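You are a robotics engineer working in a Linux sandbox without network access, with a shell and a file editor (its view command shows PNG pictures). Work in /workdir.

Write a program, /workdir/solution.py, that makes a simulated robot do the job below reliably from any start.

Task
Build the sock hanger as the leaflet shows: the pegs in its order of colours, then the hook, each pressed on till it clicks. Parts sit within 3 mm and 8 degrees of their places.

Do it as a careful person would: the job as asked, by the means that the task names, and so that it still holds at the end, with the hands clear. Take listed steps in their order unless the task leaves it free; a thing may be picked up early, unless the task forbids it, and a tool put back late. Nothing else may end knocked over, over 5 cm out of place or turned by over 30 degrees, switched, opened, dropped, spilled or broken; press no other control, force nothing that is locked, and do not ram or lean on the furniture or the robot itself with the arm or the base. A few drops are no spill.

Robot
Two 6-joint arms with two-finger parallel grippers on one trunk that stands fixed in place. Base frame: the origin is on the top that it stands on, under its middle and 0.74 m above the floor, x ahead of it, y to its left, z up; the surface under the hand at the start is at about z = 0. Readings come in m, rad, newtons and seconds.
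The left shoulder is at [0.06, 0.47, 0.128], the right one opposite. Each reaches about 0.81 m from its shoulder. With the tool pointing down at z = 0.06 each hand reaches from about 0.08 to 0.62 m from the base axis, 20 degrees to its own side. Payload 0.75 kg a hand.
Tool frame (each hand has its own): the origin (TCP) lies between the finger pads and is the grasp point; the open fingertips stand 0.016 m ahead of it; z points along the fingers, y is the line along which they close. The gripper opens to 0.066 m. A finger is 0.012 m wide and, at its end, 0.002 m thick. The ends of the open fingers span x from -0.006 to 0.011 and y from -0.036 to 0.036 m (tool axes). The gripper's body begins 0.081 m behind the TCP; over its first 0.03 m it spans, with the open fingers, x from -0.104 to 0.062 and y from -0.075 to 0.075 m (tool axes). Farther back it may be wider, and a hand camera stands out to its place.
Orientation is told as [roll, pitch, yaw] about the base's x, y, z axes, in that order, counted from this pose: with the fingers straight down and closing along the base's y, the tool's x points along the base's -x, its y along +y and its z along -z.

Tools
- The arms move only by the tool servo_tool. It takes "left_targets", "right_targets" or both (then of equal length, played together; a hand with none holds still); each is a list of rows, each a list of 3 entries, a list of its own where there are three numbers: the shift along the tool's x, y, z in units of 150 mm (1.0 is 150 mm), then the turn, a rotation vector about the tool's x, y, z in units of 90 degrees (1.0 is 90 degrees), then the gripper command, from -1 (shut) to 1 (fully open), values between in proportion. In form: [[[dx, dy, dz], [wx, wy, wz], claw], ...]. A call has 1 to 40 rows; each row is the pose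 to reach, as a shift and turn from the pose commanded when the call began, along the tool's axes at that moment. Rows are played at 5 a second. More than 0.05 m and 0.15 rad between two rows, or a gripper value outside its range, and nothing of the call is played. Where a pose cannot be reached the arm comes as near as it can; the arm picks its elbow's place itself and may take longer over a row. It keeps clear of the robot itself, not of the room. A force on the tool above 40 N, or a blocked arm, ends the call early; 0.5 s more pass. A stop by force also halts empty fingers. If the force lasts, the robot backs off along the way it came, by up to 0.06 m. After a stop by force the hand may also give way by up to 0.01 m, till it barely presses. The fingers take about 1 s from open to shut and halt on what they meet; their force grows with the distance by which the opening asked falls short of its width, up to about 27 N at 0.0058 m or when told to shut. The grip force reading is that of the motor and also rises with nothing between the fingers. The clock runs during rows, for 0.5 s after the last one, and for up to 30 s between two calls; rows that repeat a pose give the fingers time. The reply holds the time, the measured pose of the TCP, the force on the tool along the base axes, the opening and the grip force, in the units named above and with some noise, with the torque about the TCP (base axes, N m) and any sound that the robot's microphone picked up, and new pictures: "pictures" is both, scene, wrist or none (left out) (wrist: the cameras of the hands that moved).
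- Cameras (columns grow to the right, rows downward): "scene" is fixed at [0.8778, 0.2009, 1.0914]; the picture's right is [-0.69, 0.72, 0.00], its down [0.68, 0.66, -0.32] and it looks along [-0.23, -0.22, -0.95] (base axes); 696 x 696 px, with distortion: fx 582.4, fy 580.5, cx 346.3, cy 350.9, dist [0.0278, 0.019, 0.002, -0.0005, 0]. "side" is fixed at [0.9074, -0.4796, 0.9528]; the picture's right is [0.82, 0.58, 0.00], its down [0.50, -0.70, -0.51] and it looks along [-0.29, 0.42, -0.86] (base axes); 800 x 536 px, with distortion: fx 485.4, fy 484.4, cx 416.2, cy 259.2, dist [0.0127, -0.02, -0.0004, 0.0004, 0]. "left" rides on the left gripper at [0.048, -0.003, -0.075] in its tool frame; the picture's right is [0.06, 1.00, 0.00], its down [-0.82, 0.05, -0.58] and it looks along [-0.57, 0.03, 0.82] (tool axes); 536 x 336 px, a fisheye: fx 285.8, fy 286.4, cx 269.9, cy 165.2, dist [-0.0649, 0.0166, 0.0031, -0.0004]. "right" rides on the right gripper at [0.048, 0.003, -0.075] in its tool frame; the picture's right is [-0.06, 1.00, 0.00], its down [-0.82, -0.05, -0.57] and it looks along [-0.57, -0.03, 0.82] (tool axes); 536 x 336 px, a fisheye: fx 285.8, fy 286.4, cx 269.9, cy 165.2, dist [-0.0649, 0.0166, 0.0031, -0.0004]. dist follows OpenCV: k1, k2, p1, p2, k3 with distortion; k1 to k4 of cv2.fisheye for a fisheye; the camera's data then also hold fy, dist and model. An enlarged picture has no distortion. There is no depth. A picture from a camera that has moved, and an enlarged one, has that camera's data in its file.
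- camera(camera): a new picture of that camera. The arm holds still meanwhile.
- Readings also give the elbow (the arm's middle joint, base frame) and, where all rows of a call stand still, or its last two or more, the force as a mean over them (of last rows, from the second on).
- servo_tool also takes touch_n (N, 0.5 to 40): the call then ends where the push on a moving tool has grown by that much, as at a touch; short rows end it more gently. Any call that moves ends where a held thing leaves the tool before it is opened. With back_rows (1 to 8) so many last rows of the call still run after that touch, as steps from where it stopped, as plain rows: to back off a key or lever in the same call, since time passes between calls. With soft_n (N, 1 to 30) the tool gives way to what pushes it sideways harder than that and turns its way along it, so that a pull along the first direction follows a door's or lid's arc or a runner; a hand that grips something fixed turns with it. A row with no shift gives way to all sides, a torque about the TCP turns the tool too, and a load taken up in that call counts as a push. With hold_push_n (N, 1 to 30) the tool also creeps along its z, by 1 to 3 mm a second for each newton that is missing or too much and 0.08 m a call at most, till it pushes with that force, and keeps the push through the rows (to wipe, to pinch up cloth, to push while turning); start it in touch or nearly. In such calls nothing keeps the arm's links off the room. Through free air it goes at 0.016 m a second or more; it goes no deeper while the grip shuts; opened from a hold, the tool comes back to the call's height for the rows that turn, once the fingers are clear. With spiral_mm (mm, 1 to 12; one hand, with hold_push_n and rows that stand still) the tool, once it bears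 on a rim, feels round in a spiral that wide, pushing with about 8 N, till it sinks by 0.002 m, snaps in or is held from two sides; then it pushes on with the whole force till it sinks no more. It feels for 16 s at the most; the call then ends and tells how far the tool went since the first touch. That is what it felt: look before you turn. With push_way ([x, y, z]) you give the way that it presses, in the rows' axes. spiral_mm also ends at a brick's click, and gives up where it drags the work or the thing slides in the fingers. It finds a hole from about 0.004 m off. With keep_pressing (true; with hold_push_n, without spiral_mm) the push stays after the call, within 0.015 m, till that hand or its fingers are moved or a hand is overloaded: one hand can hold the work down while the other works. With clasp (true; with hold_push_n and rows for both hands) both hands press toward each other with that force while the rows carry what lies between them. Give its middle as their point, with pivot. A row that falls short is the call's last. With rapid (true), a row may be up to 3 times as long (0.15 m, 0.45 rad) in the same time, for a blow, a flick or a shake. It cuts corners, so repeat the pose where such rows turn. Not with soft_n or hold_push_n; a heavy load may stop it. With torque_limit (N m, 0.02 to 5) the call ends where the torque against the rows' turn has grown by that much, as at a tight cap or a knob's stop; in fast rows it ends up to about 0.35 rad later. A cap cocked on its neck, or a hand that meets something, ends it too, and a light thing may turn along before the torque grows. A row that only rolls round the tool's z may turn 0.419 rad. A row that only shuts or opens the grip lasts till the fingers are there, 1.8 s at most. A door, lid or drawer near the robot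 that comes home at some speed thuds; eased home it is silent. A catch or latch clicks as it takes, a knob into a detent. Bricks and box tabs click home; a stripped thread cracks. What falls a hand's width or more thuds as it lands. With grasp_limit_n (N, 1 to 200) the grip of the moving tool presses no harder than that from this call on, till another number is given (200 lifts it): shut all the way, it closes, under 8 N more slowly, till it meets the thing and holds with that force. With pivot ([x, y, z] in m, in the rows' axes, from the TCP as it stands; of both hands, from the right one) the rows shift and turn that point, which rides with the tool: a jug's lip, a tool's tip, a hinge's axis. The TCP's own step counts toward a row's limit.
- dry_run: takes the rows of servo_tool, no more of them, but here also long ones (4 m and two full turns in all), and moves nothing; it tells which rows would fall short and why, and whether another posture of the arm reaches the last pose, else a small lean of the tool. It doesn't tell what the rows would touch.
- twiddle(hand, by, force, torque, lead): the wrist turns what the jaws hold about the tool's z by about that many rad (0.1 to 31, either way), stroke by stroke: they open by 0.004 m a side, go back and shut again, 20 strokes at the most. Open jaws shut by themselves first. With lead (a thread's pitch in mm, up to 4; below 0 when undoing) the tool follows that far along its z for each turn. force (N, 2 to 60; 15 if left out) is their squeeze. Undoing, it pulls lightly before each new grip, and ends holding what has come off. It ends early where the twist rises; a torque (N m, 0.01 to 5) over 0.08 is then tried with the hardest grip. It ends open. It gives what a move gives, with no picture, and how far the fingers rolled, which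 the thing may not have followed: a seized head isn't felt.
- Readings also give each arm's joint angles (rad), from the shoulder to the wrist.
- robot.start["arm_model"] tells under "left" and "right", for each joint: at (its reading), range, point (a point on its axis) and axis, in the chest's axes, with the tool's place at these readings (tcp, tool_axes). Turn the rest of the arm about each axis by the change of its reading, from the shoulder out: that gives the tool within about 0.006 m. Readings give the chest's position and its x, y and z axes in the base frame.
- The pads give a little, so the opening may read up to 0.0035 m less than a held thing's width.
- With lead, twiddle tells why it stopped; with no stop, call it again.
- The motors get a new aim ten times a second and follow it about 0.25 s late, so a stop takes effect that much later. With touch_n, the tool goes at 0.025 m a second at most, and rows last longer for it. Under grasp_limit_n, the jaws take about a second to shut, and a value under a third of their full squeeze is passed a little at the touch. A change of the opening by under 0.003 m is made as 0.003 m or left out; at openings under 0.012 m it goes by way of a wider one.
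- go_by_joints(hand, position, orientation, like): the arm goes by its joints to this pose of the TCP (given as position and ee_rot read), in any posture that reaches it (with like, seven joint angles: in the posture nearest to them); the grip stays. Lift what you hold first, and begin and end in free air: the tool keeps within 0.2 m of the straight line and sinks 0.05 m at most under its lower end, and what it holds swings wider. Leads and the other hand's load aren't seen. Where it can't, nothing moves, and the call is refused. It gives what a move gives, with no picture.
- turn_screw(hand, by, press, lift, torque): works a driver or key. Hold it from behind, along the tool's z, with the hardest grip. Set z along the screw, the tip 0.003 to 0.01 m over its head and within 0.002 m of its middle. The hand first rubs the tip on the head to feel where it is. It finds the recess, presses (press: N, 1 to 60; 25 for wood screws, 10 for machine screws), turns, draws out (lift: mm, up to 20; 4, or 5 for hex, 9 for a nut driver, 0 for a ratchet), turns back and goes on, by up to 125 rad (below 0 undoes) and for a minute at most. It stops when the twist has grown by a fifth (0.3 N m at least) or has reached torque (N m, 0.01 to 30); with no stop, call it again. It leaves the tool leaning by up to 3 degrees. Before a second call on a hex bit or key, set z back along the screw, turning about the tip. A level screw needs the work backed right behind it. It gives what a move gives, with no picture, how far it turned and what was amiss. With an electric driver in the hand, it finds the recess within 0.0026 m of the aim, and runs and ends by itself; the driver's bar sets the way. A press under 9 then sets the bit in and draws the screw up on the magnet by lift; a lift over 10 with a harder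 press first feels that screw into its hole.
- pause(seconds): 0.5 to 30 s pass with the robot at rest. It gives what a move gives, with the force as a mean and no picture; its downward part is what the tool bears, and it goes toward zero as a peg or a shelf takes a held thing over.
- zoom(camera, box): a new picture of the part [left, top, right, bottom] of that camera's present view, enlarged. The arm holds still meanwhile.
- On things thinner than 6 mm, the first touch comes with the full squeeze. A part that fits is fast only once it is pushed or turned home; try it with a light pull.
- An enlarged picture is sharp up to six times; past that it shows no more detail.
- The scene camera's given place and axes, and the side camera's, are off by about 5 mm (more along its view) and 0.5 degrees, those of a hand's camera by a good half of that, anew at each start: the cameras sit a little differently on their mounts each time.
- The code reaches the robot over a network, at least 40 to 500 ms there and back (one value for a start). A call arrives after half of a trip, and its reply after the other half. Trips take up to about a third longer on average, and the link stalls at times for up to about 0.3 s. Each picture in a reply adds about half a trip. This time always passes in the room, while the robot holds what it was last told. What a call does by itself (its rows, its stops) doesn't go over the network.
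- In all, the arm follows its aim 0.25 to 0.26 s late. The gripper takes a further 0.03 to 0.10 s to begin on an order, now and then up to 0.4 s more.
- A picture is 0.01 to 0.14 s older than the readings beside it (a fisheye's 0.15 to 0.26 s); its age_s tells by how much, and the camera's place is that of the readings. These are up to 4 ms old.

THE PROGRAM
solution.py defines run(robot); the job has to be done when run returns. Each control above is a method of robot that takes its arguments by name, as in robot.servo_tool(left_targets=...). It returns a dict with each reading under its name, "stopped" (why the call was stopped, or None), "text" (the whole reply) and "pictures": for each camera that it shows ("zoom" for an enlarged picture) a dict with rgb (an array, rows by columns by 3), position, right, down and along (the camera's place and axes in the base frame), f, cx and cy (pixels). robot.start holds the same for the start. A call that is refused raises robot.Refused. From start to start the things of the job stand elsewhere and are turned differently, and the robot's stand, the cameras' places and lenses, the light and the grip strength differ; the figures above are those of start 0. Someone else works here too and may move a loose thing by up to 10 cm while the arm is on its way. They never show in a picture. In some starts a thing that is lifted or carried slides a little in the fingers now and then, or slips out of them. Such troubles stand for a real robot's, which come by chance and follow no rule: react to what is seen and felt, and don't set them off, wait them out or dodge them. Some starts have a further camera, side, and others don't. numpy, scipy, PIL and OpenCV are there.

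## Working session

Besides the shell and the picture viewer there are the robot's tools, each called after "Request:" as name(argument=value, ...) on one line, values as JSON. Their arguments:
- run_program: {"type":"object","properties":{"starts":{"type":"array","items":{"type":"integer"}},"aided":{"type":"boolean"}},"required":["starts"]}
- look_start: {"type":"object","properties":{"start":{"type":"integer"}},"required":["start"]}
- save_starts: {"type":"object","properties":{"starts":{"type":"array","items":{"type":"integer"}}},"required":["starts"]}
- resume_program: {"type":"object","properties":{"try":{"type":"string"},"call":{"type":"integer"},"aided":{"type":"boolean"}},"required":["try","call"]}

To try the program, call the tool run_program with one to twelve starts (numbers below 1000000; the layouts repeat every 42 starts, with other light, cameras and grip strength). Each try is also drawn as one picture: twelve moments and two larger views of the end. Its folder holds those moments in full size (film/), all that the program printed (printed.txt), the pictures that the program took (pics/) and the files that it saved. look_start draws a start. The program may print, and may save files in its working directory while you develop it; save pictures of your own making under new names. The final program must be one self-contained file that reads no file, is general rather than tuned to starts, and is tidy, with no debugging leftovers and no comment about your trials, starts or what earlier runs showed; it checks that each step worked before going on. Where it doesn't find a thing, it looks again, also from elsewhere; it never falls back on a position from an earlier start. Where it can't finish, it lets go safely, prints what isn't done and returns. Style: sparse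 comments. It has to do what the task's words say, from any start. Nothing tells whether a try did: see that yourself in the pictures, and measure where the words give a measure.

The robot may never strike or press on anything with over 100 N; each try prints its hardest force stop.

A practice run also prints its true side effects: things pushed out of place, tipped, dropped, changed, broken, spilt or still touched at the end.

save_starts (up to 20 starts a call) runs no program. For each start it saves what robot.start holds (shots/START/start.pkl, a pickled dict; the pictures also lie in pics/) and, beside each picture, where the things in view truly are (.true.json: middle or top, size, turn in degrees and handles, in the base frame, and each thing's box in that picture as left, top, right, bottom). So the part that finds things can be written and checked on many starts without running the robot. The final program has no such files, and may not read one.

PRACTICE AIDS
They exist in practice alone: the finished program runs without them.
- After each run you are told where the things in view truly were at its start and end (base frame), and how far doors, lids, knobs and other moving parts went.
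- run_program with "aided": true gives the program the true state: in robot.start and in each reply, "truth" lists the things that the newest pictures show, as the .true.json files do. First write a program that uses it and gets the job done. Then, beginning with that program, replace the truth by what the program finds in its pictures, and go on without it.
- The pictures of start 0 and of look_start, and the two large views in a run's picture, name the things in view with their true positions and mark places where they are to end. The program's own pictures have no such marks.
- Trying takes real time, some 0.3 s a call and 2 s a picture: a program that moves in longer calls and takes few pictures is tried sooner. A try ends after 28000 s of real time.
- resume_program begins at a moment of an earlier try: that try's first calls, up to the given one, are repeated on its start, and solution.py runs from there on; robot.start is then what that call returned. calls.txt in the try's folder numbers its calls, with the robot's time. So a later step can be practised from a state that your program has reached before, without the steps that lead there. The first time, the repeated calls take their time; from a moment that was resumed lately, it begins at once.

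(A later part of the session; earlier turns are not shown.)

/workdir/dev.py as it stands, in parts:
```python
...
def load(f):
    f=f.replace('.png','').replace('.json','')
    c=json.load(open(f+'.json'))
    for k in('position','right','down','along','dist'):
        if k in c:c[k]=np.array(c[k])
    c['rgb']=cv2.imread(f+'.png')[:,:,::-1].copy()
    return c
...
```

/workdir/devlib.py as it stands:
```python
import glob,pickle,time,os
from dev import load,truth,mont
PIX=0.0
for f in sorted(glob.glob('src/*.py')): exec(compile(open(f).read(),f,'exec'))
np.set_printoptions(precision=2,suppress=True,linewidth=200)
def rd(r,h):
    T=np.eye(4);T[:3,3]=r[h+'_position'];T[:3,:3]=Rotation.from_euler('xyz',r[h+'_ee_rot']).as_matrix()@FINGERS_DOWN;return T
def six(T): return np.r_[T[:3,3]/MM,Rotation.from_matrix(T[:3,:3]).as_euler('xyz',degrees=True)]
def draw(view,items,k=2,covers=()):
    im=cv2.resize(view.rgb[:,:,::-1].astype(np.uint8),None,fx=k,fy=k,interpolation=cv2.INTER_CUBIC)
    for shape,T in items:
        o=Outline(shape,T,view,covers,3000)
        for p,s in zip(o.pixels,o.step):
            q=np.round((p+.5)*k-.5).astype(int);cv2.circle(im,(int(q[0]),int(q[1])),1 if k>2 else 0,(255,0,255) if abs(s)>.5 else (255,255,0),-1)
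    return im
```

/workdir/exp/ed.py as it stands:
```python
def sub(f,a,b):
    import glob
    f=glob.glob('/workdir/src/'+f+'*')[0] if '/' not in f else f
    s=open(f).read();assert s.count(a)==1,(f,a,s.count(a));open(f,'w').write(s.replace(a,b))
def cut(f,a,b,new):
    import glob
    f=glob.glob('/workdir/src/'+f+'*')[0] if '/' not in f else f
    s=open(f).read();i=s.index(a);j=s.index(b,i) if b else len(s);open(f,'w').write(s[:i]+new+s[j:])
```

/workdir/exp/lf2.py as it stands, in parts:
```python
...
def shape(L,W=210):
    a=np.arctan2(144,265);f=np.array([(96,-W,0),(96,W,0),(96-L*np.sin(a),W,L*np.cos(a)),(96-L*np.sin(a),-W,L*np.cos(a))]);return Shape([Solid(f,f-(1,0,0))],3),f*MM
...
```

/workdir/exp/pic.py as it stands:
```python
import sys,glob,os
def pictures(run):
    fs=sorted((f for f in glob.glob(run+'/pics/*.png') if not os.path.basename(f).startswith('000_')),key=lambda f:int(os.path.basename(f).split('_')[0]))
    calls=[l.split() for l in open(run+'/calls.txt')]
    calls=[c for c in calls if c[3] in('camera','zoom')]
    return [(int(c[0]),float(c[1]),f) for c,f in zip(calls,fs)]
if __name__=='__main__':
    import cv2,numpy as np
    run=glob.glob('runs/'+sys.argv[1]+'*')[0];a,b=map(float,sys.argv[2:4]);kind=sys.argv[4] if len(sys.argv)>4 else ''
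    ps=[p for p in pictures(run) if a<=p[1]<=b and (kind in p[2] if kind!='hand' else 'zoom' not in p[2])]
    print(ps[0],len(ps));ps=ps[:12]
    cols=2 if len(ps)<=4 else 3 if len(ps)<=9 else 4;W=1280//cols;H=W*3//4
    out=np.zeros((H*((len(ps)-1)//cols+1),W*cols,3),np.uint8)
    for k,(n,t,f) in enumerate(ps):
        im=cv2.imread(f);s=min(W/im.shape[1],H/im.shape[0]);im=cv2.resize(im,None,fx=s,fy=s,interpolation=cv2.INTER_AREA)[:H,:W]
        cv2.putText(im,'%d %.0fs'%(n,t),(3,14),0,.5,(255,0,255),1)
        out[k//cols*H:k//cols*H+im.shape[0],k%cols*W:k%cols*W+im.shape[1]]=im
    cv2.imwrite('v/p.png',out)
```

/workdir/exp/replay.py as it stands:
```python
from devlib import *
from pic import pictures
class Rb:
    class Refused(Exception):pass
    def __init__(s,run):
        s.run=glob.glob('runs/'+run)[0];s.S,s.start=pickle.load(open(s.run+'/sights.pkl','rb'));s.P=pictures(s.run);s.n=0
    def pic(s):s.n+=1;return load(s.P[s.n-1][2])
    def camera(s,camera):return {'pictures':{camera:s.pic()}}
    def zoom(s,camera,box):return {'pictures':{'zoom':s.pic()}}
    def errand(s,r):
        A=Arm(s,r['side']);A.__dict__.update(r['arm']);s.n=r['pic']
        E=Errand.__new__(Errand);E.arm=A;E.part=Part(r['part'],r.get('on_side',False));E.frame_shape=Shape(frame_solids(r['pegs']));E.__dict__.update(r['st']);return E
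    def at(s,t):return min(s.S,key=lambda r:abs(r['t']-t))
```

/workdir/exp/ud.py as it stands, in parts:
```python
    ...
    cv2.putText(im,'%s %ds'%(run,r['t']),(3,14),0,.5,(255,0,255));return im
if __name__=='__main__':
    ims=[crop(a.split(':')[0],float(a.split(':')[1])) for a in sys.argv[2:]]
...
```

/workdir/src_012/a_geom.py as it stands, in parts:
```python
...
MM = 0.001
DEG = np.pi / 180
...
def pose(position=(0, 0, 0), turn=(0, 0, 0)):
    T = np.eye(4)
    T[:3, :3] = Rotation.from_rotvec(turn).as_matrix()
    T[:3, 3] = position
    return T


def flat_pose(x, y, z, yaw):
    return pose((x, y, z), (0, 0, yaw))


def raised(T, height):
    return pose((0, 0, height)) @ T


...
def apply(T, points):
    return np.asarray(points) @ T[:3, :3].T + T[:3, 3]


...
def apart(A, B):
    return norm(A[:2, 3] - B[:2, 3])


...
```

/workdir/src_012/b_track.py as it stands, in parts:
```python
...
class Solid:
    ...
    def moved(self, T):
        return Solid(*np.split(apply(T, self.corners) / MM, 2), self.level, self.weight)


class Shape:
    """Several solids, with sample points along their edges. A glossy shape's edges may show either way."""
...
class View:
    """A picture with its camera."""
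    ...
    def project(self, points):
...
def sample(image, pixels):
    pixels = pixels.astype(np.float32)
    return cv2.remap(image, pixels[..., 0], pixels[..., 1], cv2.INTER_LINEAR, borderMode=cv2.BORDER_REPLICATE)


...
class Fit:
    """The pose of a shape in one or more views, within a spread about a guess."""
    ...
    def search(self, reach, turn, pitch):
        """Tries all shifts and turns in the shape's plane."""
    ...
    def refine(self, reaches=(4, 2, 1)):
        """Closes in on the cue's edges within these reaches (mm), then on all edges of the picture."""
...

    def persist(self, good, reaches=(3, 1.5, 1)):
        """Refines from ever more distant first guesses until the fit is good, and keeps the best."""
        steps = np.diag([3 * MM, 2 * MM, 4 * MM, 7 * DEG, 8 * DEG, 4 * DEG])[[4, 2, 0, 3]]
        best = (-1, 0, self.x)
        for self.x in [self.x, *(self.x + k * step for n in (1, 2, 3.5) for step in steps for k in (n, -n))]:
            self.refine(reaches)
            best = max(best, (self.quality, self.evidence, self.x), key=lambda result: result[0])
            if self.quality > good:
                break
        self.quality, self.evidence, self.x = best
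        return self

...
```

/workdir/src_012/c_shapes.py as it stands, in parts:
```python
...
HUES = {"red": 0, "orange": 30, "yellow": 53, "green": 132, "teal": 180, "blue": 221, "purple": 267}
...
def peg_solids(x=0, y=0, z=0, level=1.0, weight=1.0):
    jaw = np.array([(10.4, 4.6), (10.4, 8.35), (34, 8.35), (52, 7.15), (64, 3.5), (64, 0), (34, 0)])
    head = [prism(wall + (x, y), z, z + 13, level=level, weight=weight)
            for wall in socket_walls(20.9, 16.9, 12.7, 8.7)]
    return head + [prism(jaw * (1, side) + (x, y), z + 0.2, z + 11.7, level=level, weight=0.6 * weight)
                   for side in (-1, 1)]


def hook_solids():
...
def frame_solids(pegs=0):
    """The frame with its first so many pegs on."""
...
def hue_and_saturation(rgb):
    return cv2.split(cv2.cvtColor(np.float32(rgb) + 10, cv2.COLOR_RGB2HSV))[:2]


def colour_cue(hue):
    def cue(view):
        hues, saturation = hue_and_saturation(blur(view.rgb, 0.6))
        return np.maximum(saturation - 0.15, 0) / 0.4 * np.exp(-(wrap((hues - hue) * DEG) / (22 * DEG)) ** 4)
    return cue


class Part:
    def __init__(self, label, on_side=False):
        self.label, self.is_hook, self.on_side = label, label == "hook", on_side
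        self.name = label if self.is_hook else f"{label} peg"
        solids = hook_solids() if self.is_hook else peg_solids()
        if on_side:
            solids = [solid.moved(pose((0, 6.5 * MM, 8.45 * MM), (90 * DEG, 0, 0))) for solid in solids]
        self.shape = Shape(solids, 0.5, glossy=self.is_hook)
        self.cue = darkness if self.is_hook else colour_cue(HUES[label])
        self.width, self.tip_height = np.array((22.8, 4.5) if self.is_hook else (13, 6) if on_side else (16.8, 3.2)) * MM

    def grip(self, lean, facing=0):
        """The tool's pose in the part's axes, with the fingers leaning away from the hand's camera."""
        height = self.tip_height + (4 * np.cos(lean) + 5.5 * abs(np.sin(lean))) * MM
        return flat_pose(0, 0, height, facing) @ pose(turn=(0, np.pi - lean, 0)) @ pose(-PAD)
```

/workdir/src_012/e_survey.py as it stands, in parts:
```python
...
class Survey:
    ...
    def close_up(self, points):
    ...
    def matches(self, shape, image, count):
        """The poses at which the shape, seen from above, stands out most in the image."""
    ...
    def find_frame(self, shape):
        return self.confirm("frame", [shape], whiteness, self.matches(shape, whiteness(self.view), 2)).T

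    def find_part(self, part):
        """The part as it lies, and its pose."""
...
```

View /workdir/runs/013_start87/film.png

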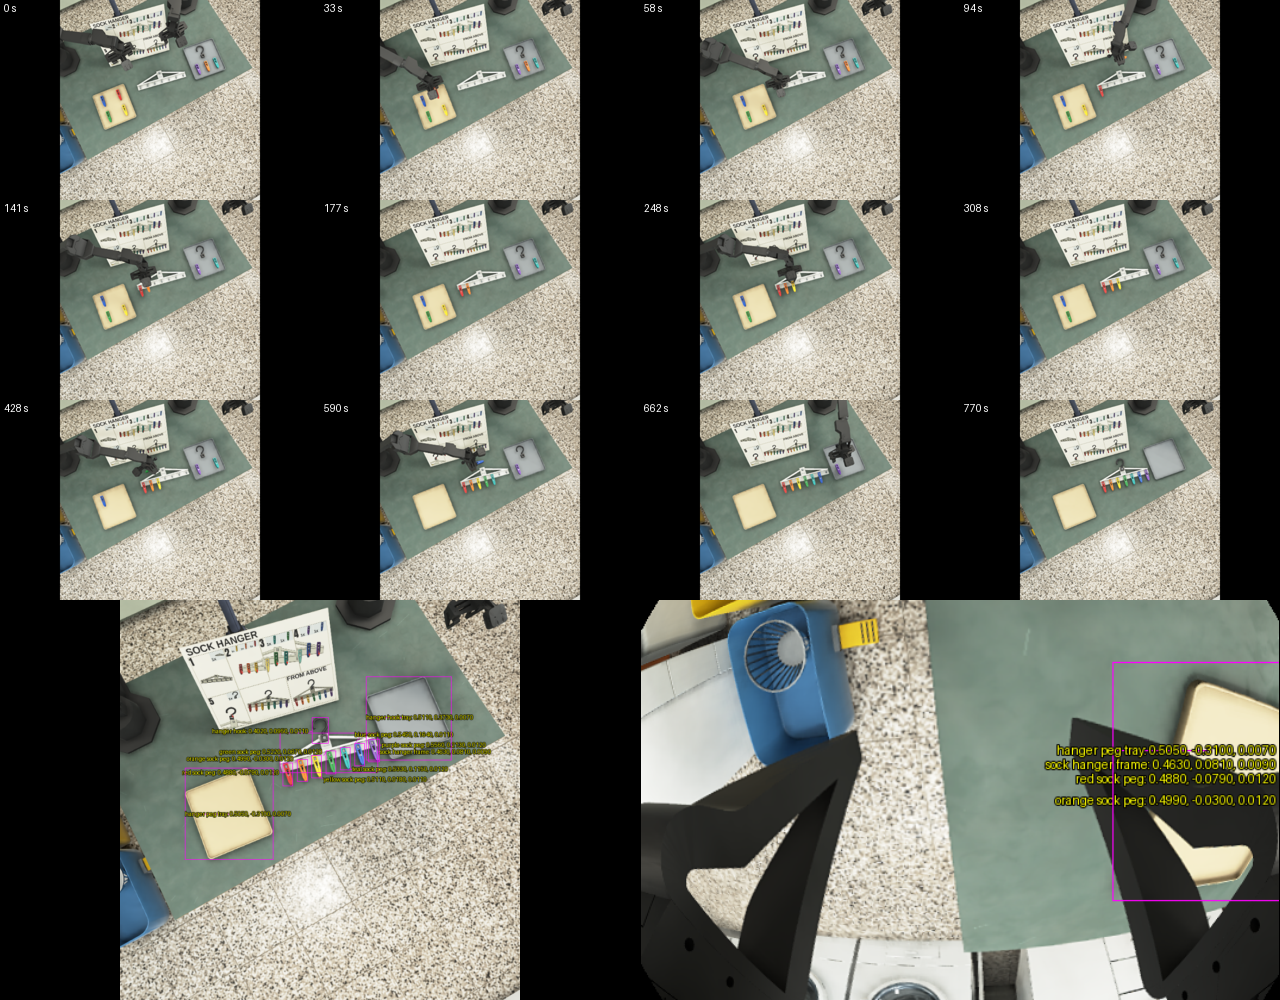

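```bash
cd /workdir; grep -n -A14 "part green" runs/013_start87/log.txt | cut -c1-170 | grep -v "frame \[" | head -60; echo; grep -n -B3 -A3 "TROUBLE in confirm" runs/013_start122/log.txt | cut -c1-200; echo; grep -n -B6 -A8 "TROUBLE" runs/013_start99/log.txt | cut -c1-200;  echo; grep -n -B4 -A8 "TROUBLE" runs/013_start100/log.txt | cut -c1-200
```

```text
102:   part green peg (528 -369 -7) SIDE 37 25 41 33
103-PLAN slide (506 34 -13) (506 74 -13) by 1 right
104-  take 
105-   loose [-26.4   1.0  59.5] moved [  1.0  -2.3  -1.2  -0.1  -0.5   0.1] 77 t283 F[ -3.2  -5.0  -0.9] w65.6 
106-   loose [ -1.0  -3.3  18.9] moved [  0.7  -2.0  -1.2  -0.1  -0.4   0.3] 77 t287 F[ -1.6  -0.7   0.8] w31.7 
107-   loose [  0.3  -1.9   3.9] moved [  0.5  -1.8  -1.0  -0.1  -0.4   0.4] 77 t289 F[  0.2   0.4   1.7] w31.7 
108-   loose [  1.3  -0.2  -0.8] moved [  0.1  -1.7  -1.0  -0.0  -0.3   0.5] 85 t290 F[ -0.7  -1.3   0.4] w31.7 
109-  slide 
110-   end [ -8.7  36.8  -1.1   0.1  -0.1   0.3] t298 F[ -4.6  -5.3   1.3] w15.7 
111-survey scene pic 145 leaflet (204 16 -12) frame (506 73 -14) 93 93 86
112:   part green peg (528 -369 -7) SIDE 38 25 40 32
113-PLAN green peg right lean 20 relay (568 80 -40) m25
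114-  take 
115-   loose [ -6.5  -0.3  32.0] moved [-17.4  -2.4  24.3   1.2   2.1   0.2] 48 48 49 49 43 47 38 39 45 48 48 39 46 44 38 39 45 42 37 40 42 48 49 45 21 t316 F[ -3.7  -1.8
116-   loose [ -3.4   0.6   9.3] moved [-15.7  -2.2  18.5   1.5   2.8   0.2] 52 52 52 50 52 50 52 52 52 50 52 50 47 50 47 52 51 50 52 34 47 49 47 52 51 t320 F[ -1.8   0.4
117-   loose [  2.5   0.3   1.6] moved [-18.8  -3.2  16.5   0.1   3.4   0.2] 52 51 52 43 52 51 52 52 51 51 52 43 53 43 50 51 51 43 51 43 54 43 52 51 49 t323 F[ -3.7   0.3
118-   loose [  1.4  -1.1   0.7] moved [-19.2  -3.3  16.5  -0.1   3.0   0.2] 53 51 51 51 50 51 51 54 54 52 51 51 56 51 56 51 56 52 54 44 51 44 51 56 51 t326 F[ -1.7  -1.3
119-TROUBLE in take the fingers did not shut on the green peg q 
120-survey scene pic 157 leaflet (204 16 -12) frame (506 73 -14) 93 93 86
121:   part green peg (528 -369 -7) SIDE 37 24 40 33
122-PLAN green peg right lean 20 relay (568 80 -40) m25
123-  take 
124-   loose [-23.5  -0.9  63.9] moved [  2.6  -1.2  -6.1   0.4  -0.4  -0.5] 40 40 40 40 32 39 40 38 46 40 40 39 44 39 36 38 46 39 37 39 43 39 39 46 29 t346 F[ -2.6  -0.1
125-   loose [ -0.1  -1.7  18.9] moved [  0.1  -0.5  -4.8   0.7  -2.2  -0.3] 50 50 50 47 50 47 50 43 50 47 50 47 49 43 50 43 50 42 45 47 44 42 43 43 49 t350 F[ -2.8  -0.9
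126-   loose [ -1.2  -1.1   4.8] moved [  0.4   0.1  -4.1   0.9  -1.9   0.3] 54 54 54 54 54 54 54 47 54 54 54 50 47 54 54 48 54 54 54 38 48 40 48 47 54 t354 F[  0.5  -0.3
127-   loose [ -0.7   0.0  -0.2] moved [  0.6   0.4  -3.8   1.1  -2.3   0.2] 53 53 53 53 52 53 53 43 53 53 53 42 46 44 53 49 52 53 53 47 45 46 51 49 53 t357 F[  0.6   0.6
128-TROUBLE in take the fingers did not shut on the green peg q 
129-survey scene pic 169 leaflet (204 16 -12) frame (506 73 -14) 93 93 86
130:   part green peg (528 -367 -7) SIDE 37 26 41 35
131-PLAN green peg right lean 20 relay (568 80 -40) m25
132-  take 
133-   loose [-18.7  -0.4  63.9] moved [  0.6  -1.5  -5.6  -0.1  -2.2  -0.3] 36 42 47 41 50 41 51 44 50 41 40 44 48 43 50 44 46 43 45 44 47 44 47 50 39 t376 F[ -1.4  -1.1
134-TROUBLE in sight_loose the green peg is not where it was seen q 2 2 2 2 2 2 2 2 2 2 2 2 2 2 2 2 2 2 2 2 2 2 2 2 2
135-survey scene pic 177 leaflet (204 16 -12) frame (506 73 -14) 93 93 86
136:   part green peg (521 -317 15)  40 26 37 31
137-PLAN green peg right lean -10 relay (393 40 -80) m22
138-  take 
139-   loose [ 14.9   3.4  66.1] moved [ -4.4  -5.6  -1.2  -0.4   0.2  -2.5] 82 t400 F[ -5.8  -2.1  -0.8] w65.6 
140-   loose [ -8.7  -0.4  21.2] moved [ -1.6  -5.7  -1.9  -0.1   2.7  -2.0] 67 t403 F[  6.0   2.1  -1.1] w31.7 
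141-   loose [ -1.1  -1.0   4.5] moved [ -2.3  -5.6  -1.6  -0.5   2.2  -2.0] 71 t405 F[ -5.0  -1.1  -1.4] w31.7 
142-   loose [ -1.0  -2.0  -1.0] moved [ -2.2  -5.4  -1.0  -0.6   2.4  -2.0] 72 t407 F[ -5.6  -2.0   0.7] w31.7 
143-  lay 67 73
145-  lower 
146-   end [ -2.0   1.6   2.9   0.0   0.1   0.0] t430 F[ -3.6  -5.6  -0.4] w15.7 
147-survey scene pic 193 leaflet (204 16 -12) frame (506 73 -14) 93 93 86
148:   part green peg (393 43 -79)  68 22 30 30
149-PLAN green peg left lean 10 mount m23
150-  take 
151-   loose [-10.5   2.7  63.3] moved [  0.0   0.0   0.0   0.0  -0.0   0.0] 78 t448 F[ -3.3   3.8  -0.2] w65.6 
152-   loose [ -2.0  -2.2  20.4] moved [  0.0   0.0   0.0   0.0  -0.0   0.0] 78 t452 F[  1.0  -0.9   1.8] w31.7 
153-   loose [  0.2  -0.9   6.3] moved [  0.0   0.0   0.0   0.0  -0.0   0.0] 78 t454 F[  0.9   0.0   0.8] w31.7 
154-   loose [ -0.8  -0.7  -0.0] moved [  0.0   0.0   0.0   0.0  -0.0   0.0] 79 t456 F[  0.2  -1.3   1.2] w31.7 
155-  thread 73 73
161-  press 
162-   bear 5 dz-3.7 t478 F[ -1.0  -0.1   6.6] w15.7 

98-survey scene pic 125 leaflet (226 2 -10) frame (501 -13 -14) 93 93 78
99-   seat yellow peg on its stud [ -0.3  -0.1   0.1] 68
100-survey scene pic 129 leaflet (226 2 -10) frame (501 -13 -14) 93 93 79
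101:TROUBLE in confirm the scene camera does not show the green peg q 36 27 36 31
102-survey side pic 133 leaflet (207 -7 -10) frame (483 -24 -14) 91 88 68
103-   part green peg (521 -387 -3)  83 25 21 29
104-PLAN green peg right lean 25 mount m24

31-  take 
32-   loose [ 30.7 -30.4  57.9] moved [ -0.0  -0.0   0.0   0.0  -0.0  -0.0] 43 43 58 44 55 40 66 t91 F[ -3.8   1.0   1.3] w65.9 
33-   loose [ -1.4   2.0  24.6] moved [ -0.0  -0.0   0.0   0.0  -0.0  -0.0] 82 t96 F[  2.1  -0.9  -1.1] w32.0 
34-   loose [ -0.5   0.4   4.1] moved [ -0.0  -0.0   0.0   0.0  -0.0  -0.0] 78 t98 F[ -1.0   0.8   0.8] w32.0 
35-   loose [  0.2   0.2   0.4] moved [ -0.0  -0.0   0.0   0.0  -0.0  -0.0] 80 t101 F[ -0.4  -0.7   1.3] w32.0 
36-  lay 77 77
37:TROUBLE in sight_frame the frame is not where it was seen q 76 76 26 28/-28 12/-102 25/-39 27/-31 28/-29 38/15 22/-52 28/-26 28/-29 11/-112 14/-87 31/-13 22/-53 31/-14 20/-63 26/-34 27/-31 12/-110 
38-  lower 
39-   end [  0.1  -0.7  -3.4  -0.1   0.1  -0.1] t126 F[ -2.5   2.1   0.7] w15.7 
40-survey scene pic 55 leaflet (195 78 -4) frame (461 30 -17) 94 91 87
41-   part orange peg (378 160 86)  83 26 45 33
42-PLAN orange peg left lean 0 relay (380 120 80) m24
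43-  take 
44-   loose [ 30.8   6.3  67.6] moved [  0.0   0.0   0.0  -0.0   0.0   0.0] 42 42 46 42 44 42 41 45 44 44 38 42 46 43 47 42 46 44 47 44 45 33 47 44 44 t148 F[ -2.9   2.4  -0.5] w65.6 
45-   loose [ 11.3   3.1  19.2] moved [  0.0   0.0   0.0  -0.0   0.0   0.0] 46 43 48 40 46 40 47 45 41 43 47 36 55 44 56 41 43 44 52 44 56 37 79 t153 F[ -2.4   1.4   0.9] w31.7 

95-   loose [ -0.1  -0.0  -1.4] moved [ -5.8 -11.1   3.0  -2.9  -0.6  -1.8] 84 t249 F[  0.7  -0.6   1.3] w31.6 
96-   loose [ -0.5  -0.3  -1.1] moved [ -5.9 -11.1   2.9  -3.0  -0.5  -1.8] 85 t251 F[  2.2  -0.3  -2.3] w31.6 
97-  thread 80 80
98-   frame [ -8.0  -0.5  64.7   2.0  21.5   1.1] corr [  0.9  -0.4   0.6] held [ -4.3  -2.5  21.9] 24 84 75 74/255 64/178 68/225 62/159 55/83 t260 F[ -3.7  -5.8  -1.5] w15.6 
99:TROUBLE in thread the green peg slid in the fingers q 
100-  lower 
101-   end [ -2.9  -1.6  12.2  -0.2  21.8  -0.3] t274 F[  2.6   0.3  -0.3] w15.6 
102-survey scene pic 133 leaflet (196 -10 -2) frame (491 10 17) 88 87 85
103-   part green peg (561 -391 29)  75 28 51 39
104-PLAN green peg right lean 30 mount m24
105-  take 
106-   loose [-44.9   8.7  49.0] moved [  6.4 -14.8   2.5  -3.3   4.3  -2.1] 64 t290 F[ -3.8   0.0   0.8] w65.6 
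107-   loose [ -0.4  -0.8  17.9] moved [  4.6 -10.3   2.4  -0.2   4.1  -2.0] 65 t293 F[ -4.0  -0.9   0.8] w31.6 
```

```bash
cd /workdir; cat > exp/gp.py <<'E'
from replay import *
import sys
ims=[]
for run,n,lab in (('013_start87',146,'green'),('013_start122',130,'green'),('013_start87',178,'green')):
    R=Rb(run);v=View(load(R.P[n-1][2]));c=Part(lab).cue(v)
    a=cv2.resize(v.rgb[...,::-1].astype(np.uint8),(420,420));b=cv2.cvtColor(cv2.resize(np.uint8(np.clip(c*150,0,255)),(420,420)),8)
    ims.append(np.vstack([a,b]))
cv2.imwrite('v/gp.png',np.hstack(ims))
E
./py exp/gp.py; cat exp/surv.py
```

```text
from devlib import *
import sys
class R:
    def __init__(s,raw,zs):s.start={'pictures':{'c':raw}};s.zs=zs
    def zoom(s,camera,box):return {'pictures':{'zoom':s.zs[s.q.pop(0) if len(s.q)>1 else s.q[0]]}}
_r=Fit.refine;Q=[]
def rf(s,*a):
    _r(s,*a);Q.append(s.quality);return s
Fit.refine=rf
FS=Shape(frame_solids());ims=[]
for s in(2,8,11,13,34):
  fs=sorted(glob.glob(f'runs/009_start{s}/pics/*.png'))[4:]
  T=truth(s);tp=lambda t,z,dx:flat_pose(*t['centre'][:2],z,(t['yaw']-90)*DEG)@pose((dx,0,0))
  e=lambda A,B:'(%3.0f %3.0f %4.1f)'%(*((A[:3,3]-B[:3,3])[:2]*1e3),wrap(yaw_of(A)-yaw_of(B))/DEG)
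  for g in(fs[:6],fs[6:]):
    r=R(load(g[0]),[load(f) for f in g[1:]]);r.q=[4,0];o=str(s)
    try:
        V=Survey(r,'c');o+=' L%s q%.2f'%(e(V.leaflet,tp(T['leaflet'],0,0)),Q[-1])
        r.q=[1];o+=' F%s %.2f'%(e(V.find_frame(FS),tp(T['frame'],0,.0335)),Q[-1])
        V.score=[];r.q=[2];o+=' H%s %.2f %s'%(e(V.find_part(Part('hook')),tp(T['hook'],0,.034)),Q[-1],'')
        V.score=[];r.q=[3];o+=' Y%s %s'%(e(V.find_part(Part('yellow')),tp(T['yellow'],0,-.0268)),np.array(Q[-2:]));o+=str('')
        cf=V.confirm;V.confirm=lambda n,sh,c,g,t:g
        o+=' '+','.join('%d/%d'%(norm(apply(G[0],Part(n).shape.middle)[:2]-T[n]['centre'][:2])*1e3,len(G)) if G else '-' for n in HUES for G in[V.find_part(Part(n))]);r.q=[0]
        o+=' %s'%(V.read_order()==list(HUES))
    except Trouble as x:o+=str(x)
    print(o)
```

View /workdir/v/gp.png

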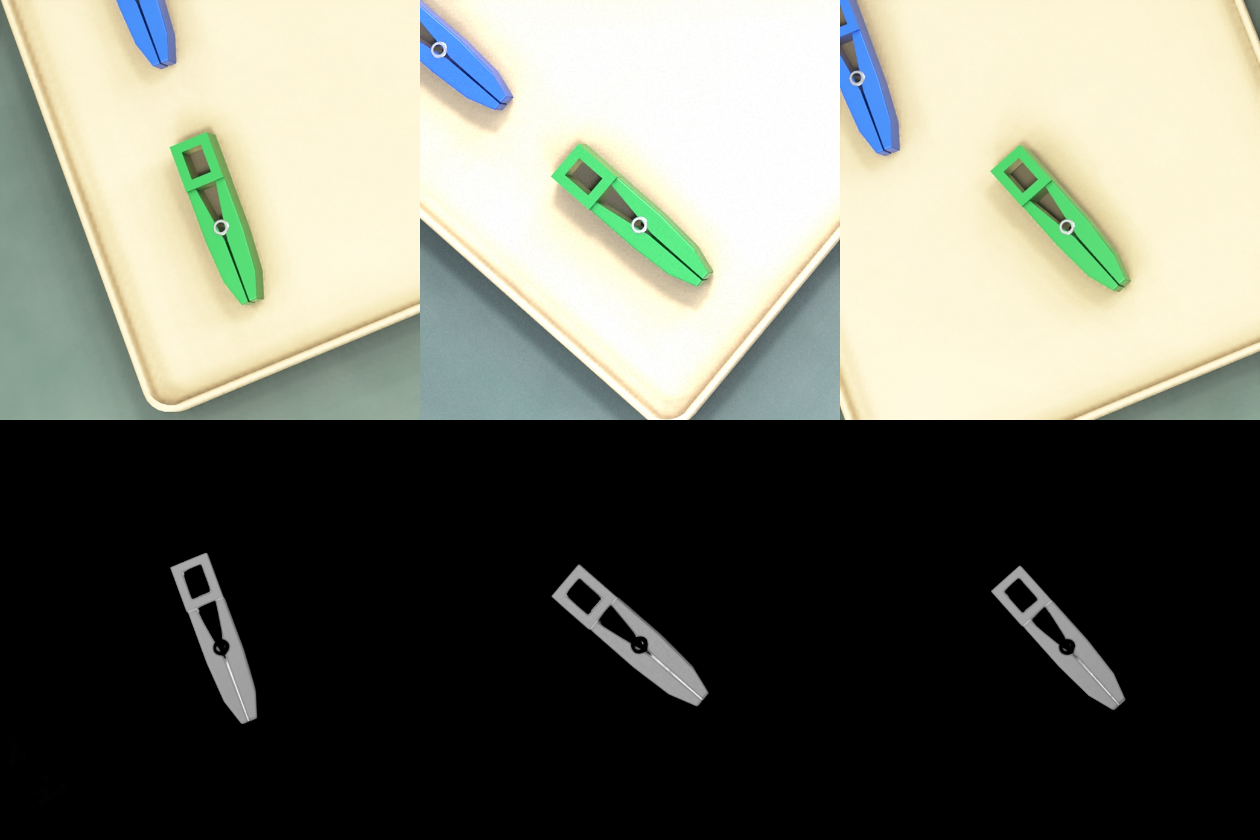

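```bash
cd /workdir; cat > exp/gp.py <<'E'
from replay import *
import sys
ims=[]
for run,n,lab,k in (('013_start87',142,'green',3),('013_start122',126,'green',3)):
    R=Rb(run);R.n=n;S=Survey(R,'scene');F=S.find_frame(Shape(frame_solids(k)));print(S.too_high,six(F))
    p,T=S.find_part(Part(lab)) if '87' in run else (0,S.matches(Part(lab).shape,Part(lab).cue(S.view),1)[0]);R.n=n+3;v=S.close_up(apply(T,Part(lab).shape.corners))
    P=Part(lab)
    for sp in ((8,8,.1,.1,.1,8),(8,8,30,3,3,8)):
        f=Fit(P.shape,T,[v],P.cue,sp,pivot=pose(P.shape.middle)).search(8*MM,8*DEG,MM).refine((2,1));print(six(f.T),f.quality)
        im=draw(v,[(P.shape,f.T)],3);c=np.int32(v.project(apply(f.T,P.shape.middle))*3);ims.append(cv2.resize(im[c[1]-480:c[1]+480,c[0]-480:c[0]+480],(560,560),interpolation=cv2.INTER_AREA))
cv2.imwrite('v/gp.png',np.vstack([np.hstack(ims[:2]),np.hstack(ims[2:])]))
E
./py exp/gp.py
```

```text
-0.011573139954296294 [506.4   73.42  -0.    -0.02  -0.02 -13.6 ]
[ 527.02 -370.56   -0.     -0.02    0.     -6.46] 0.3787171239458667
[ 526.5  -370.94   -1.44   -2.42    0.83   -6.53] 0.40441224823016875
-0.00406877398908467 [501.05 -13.08   0.     0.02  -0.02 -13.58]
[ 538.52 -382.57    0.     -0.01    0.     -1.1 ] 0.35812209381520116
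[ 538.36 -380.78   -1.57    0.36   -0.25   -3.12] 0.7691676448980131
```

View /workdir/v/gp.png

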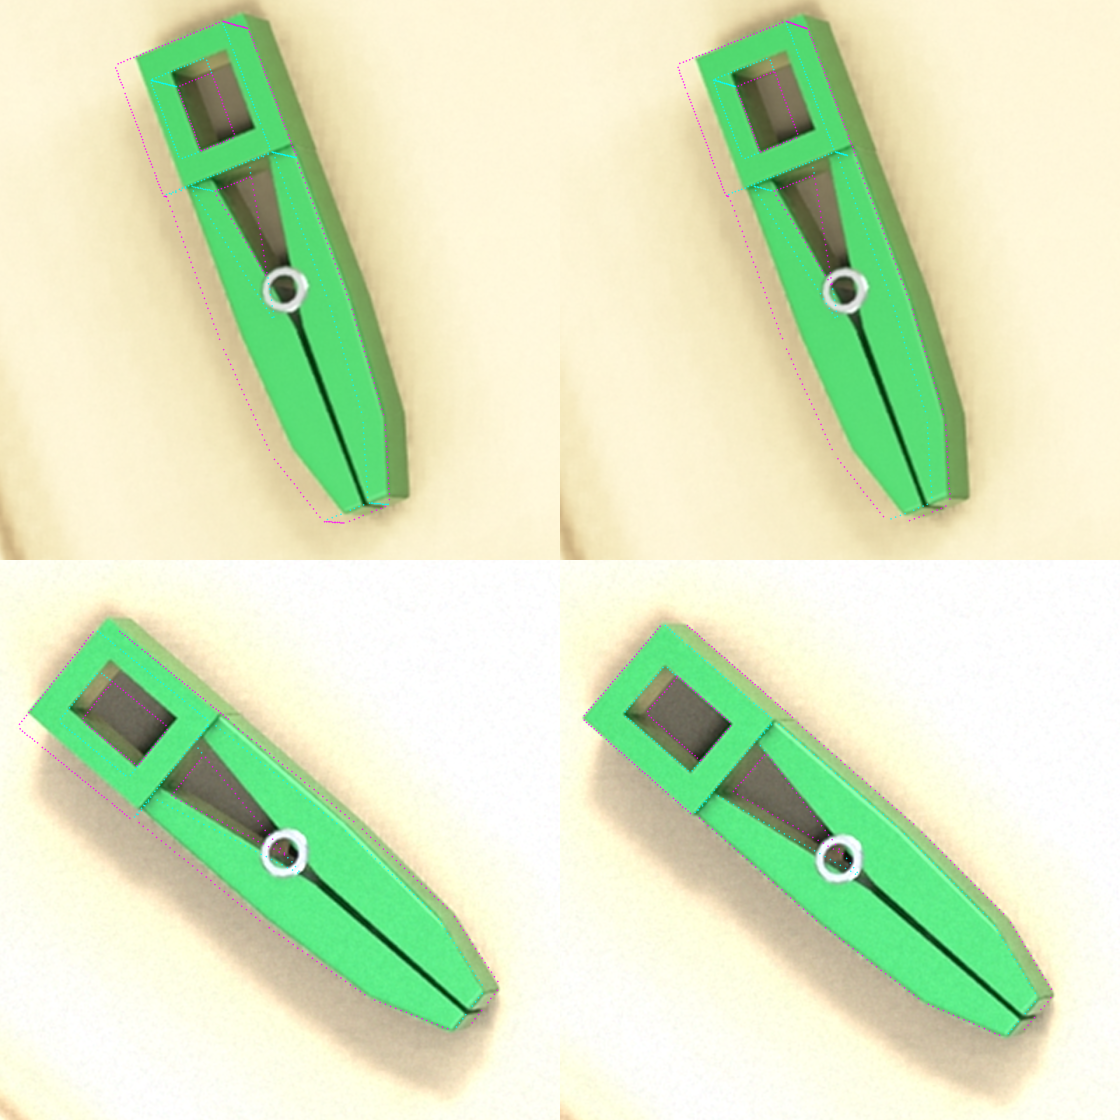

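```bash
cd /workdir; cat > exp/parts.py <<'E'
from replay import *
import re,sys
def surveys(run):
    out=[];n=None
    for l in open(glob.glob('runs/'+run)[0]+'/log.txt'):
        if l.startswith('survey'):w=l.split();n=int(w[3]);cam=w[1]
        elif l.startswith('   part') and 'hook' not in l:
            m=re.search(r'part (\w+) peg \((\S+) (\S+) (\S+)\)',l);out.append((n,cam,m[1],flat_pose(int(m[2])*MM,int(m[3])*MM,0,int(m[4])*DEG),'SIDE' in l))
    return out
if __name__=='__main__':
    D=[]
    for d in sorted(glob.glob('runs/01[23]*')):
        run=d[5:];R=Rb(run);seen=[]
        for n,cam,lab,T,side in surveys(run):
            if any(l==lab and apart(T,U)<4*MM and s==side for l,U,s in seen):continue
            seen.append((lab,T,side));D.append(dict(run=run,n=n,cam=cam,lab=lab,T=T,side=side,f=R.P[n][2],t=R.P[n][1]))
        R.n=surveys(run)[0][0]-3;h=Survey(R,'scene').too_high
        for x in D:
            if x['run']==run:x['h']=h
    pickle.dump(D,open('exp/parts.pkl','wb'));print(len(D),sum(x['run'][:3]=='012' for x in D))
E
./py exp/parts.py
cat > exp/pv.py <<'E'
from devlib import *
import sys
D=pickle.load(open('exp/parts.pkl','rb'))
def view(x):
    v=View(load(x['f']));v.T=raised(v.T,-x['h']);return v
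def crop(i,k=4):
    x=D[i];v=view(x);g=np.stack(np.meshgrid(np.arange(-16,70,1/k),np.arange(17,-17,-1/k),10.),-1)[:,:,0]*MM
    im=np.ascontiguousarray(sample(v.rgb,v.project(apply(x['T'],g)))[...,::-1].astype(np.uint8));cv2.putText(im,'%d%s'%(i,'S'*x['side']),(2,12),0,.45,(255,0,255));return im
if __name__=='__main__':
    ims=[crop(i,2.5) for i,x in enumerate(D) if x['run'][:3]=='012'];ims+=[ims[0]*0]*(-len(ims)%6)
    cv2.imwrite('v/gp.png',np.vstack([np.hstack(ims[k:k+6]) for k in range(0,len(ims),6)]))
E
./py exp/pv.py
```

```text
181 57
```

View /workdir/v/gp.png

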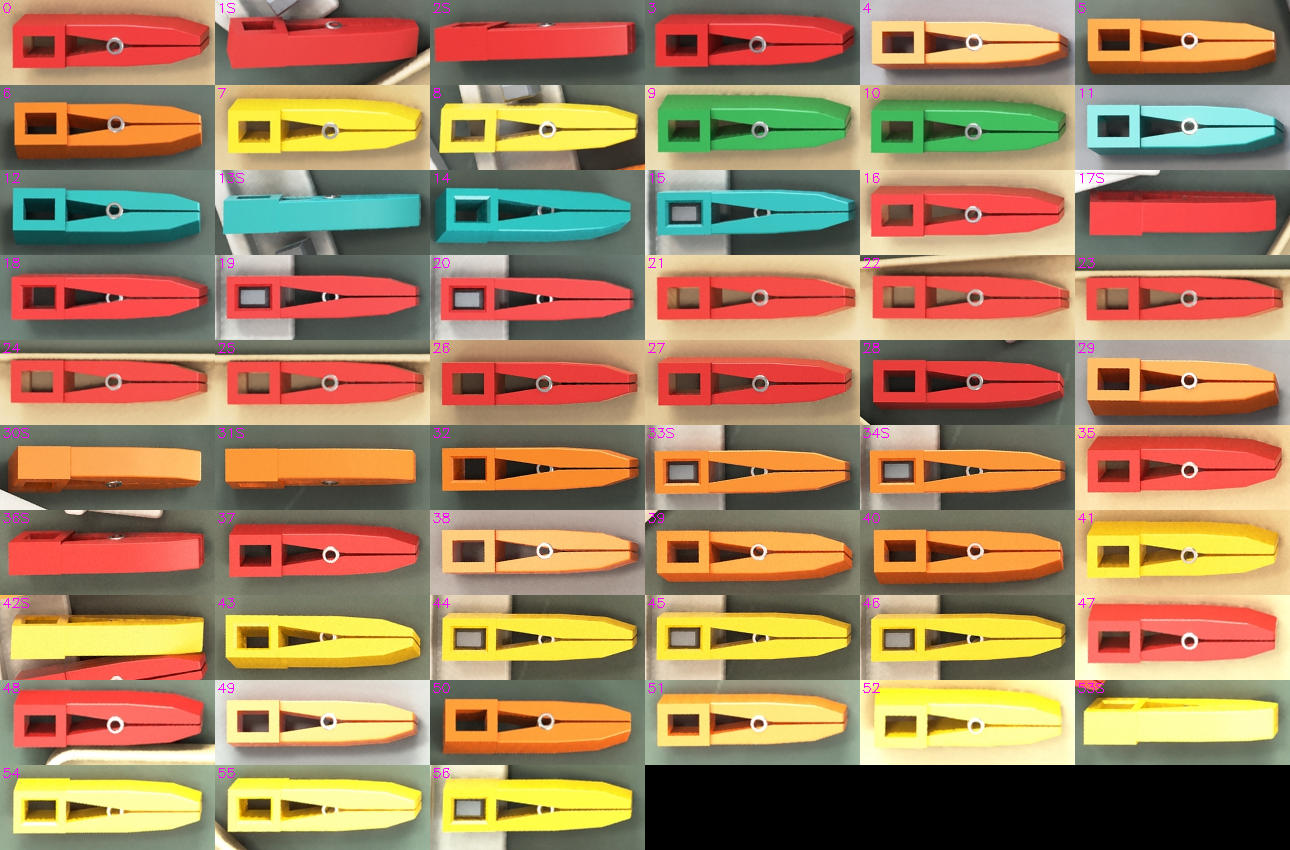

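```bash
cd /workdir; cat > /tmp/e.py <<'E'
from ed import sub,cut
cut('b','    def persist','        best = (-1','''    def persist(self, good, reaches=(3, 1.5, 1), axes=(4, 2, 0, 3), sizes=(1, 2, 3.5)):
        """Refines from ever more distant first guesses until the fit is good, and keeps the best."""
        steps = np.diag([3 * MM, 2 * MM, 4 * MM, 7 * DEG, 8 * DEG, 3 * DEG])[list(axes)]
''')
sub('b','for n in (1, 2, 3.5) for step','for n in sizes for step')
cut('c','class Part:','    def grip','''class Part:
    """A peg or the hook, lying rolled about its length by so many quarter turns."""

    def __init__(self, label, roll=0):
        self.label, self.is_hook, self.roll = label, label == "hook", roll
        self.name = label if self.is_hook else f"{label} peg"
        width, height = (22.8, 13) if self.is_hook else (13, 16.8) if roll % 2 else (16.8, 13)
        rolled = pose((0, 0, height / 2 * MM), (roll * 90 * DEG, 0, 0)) @ pose((0, 0, -6.5 * MM))
        solids = hook_solids() if self.is_hook else peg_solids()
        self.shape = Shape([solid.moved(rolled) for solid in solids], 0.5, glossy=self.is_hook)
        self.cue = darkness if self.is_hook else colour_cue(HUES[label])
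        self.width, self.tip_height = width * MM, (4.5 if self.is_hook else 6 if roll else 3.2) * MM

''')
E
./py /tmp/e.py
cat > exp/att.py <<'E'
from pv import *
from multiprocessing import Pool
def one(i):
    x=D[i];v=view(x);o=[];F=[];t=time.time()
    for k in(0,2,1,-1):
        P=Part(x['lab'],k);f=Fit(P.shape,x['T']@pose((.001,.001,0)),[v],P.cue,(8,8,.1,.1,.1,8),pivot=pose(P.shape.middle)).search(8*MM,8*DEG,MM).persist(.65,(2,1),(1,5,0),(1,));F.append(f)
    f=F[0];sat=hue_and_saturation(v.rgb)[1]
    g=lambda xs:np.array([(x,y,12.2) for x in xs for y in(-3.2,-2.7,-2.2,2.2,2.7,3.2)])*MM
    ring=sample(sat,v.project(apply(f.T,g((28,29,30))))[None])[0];jaw=sample(sat,v.project(apply(f.T,g((36,38,40))))[None])[0]
    return i,x['run'],x['lab'],[int(100*f.quality) for f in F],ring.mean()/jaw.mean(),np.percentile(ring,25)/jaw.mean(),time.time()-t
flip={14,15,18,19,20,32,33,34,43,44,45,46,54,55,56};side={1,2,13,17,30,31,36,42,53}
R=Pool(2).map(one,range(len(D)))
for n,S in(('flip',flip),('side',side)):
    print(n)
    for r in R:
        if r[0] in S:print(r[0],r[2],r[3],'%.2f %.2f %.1fs'%r[4:])
U=[r for r in R if r[0] not in flip|side]
print('upright worst ring');[print(r[:4],'%.2f %.2f'%r[4:6]) for r in sorted(U,key=lambda r:-r[4])[:6]]
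print('upright worst q');[print(r[:4],'%.2f %.2f'%r[4:6]) for r in sorted(U,key=lambda r:r[3][0]-max(r[3][2:]))[:8]]
E
OMP_NUM_THREADS=1 ./py exp/att.py
```

```text
flip
14 teal [69, 68, 37, 36] 0.97 0.98 0.9s
15 teal [64, 60, 45, 59] 0.98 0.97 1.1s
18 red [82, 82, 28, 39] 0.99 1.00 0.6s
19 red [63, 62, 38, 50] 0.99 0.99 0.8s
20 red [67, 67, 45, 60] 1.00 1.00 0.6s
32 orange [73, 73, 44, 47] 1.00 1.00 0.6s
33 orange [58, 57, 53, 53] 0.99 0.99 0.9s
34 orange [57, 56, 54, 52] 0.99 0.99 0.9s
43 yellow [72, 84, 33, 38] 0.99 0.98 0.7s
44 yellow [64, 61, 32, 35] 0.99 0.99 1.1s
45 yellow [64, 62, 33, 39] 0.99 0.98 1.0s
46 yellow [65, 62, 37, 36] 0.99 0.99 0.9s
54 yellow [76, 82, 39, 36] 1.02 1.01 0.6s
55 yellow [75, 84, 40, 33] 1.01 1.01 0.6s
56 yellow [67, 70, 38, 36] 0.98 0.98 0.6s
side
1 red [35, 32, 48, 65] 0.99 0.99 0.8s
2 red [24, 31, 58, 71] 1.03 1.02 0.8s
13 teal [24, 23, 48, 52] 1.02 1.02 1.2s
17 red [32, 32, 78, 58] 1.00 0.99 0.8s
30 orange [34, 30, 81, 59] 1.07 1.05 0.8s
31 orange [31, 32, 73, 57] 1.02 1.01 0.8s
36 red [33, 33, 54, 75] 1.02 1.02 0.8s
42 yellow [32, 31, 67, 46] 1.02 1.01 0.9s
53 yellow [31, 31, 80, 62] 1.01 1.01 0.8s
upright worst ring
(8, '012_start10', 'yellow', [49, 48, 42, 42]) 0.80 0.69
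(21, '012_start2', 'red', [72, 67, 55, 45]) 0.55 0.36
(69, '013_start102', 'yellow', [86, 76, 44, 45]) 0.54 0.40
(25, '012_start2', 'red', [72, 68, 69, 72]) 0.54 0.31
(24, '012_start2', 'red', [65, 65, 70, 73]) 0.54 0.31
(22, '012_start2', 'red', [72, 69, 64, 44]) 0.53 0.34
upright worst q
(24, '012_start2', 'red', [65, 65, 70, 73]) 0.54 0.31
(23, '012_start2', 'red', [71, 67, 68, 73]) 0.53 0.32
(25, '012_start2', 'red', [72, 68, 69, 72]) 0.54 0.31
(149, '013_start93', 'purple', [66, 64, 65, 56]) 0.35 0.11
(8, '012_start10', 'yellow', [49, 48, 42, 42]) 0.80 0.69
(74, '013_start102', 'purple', [74, 71, 58, 67]) 0.35 0.10
(22, '012_start2', 'red', [72, 69, 64, 44]) 0.53 0.34
(57, '013_start100', 'red', [73, 69, 65, 51]) 0.41 0.17
```

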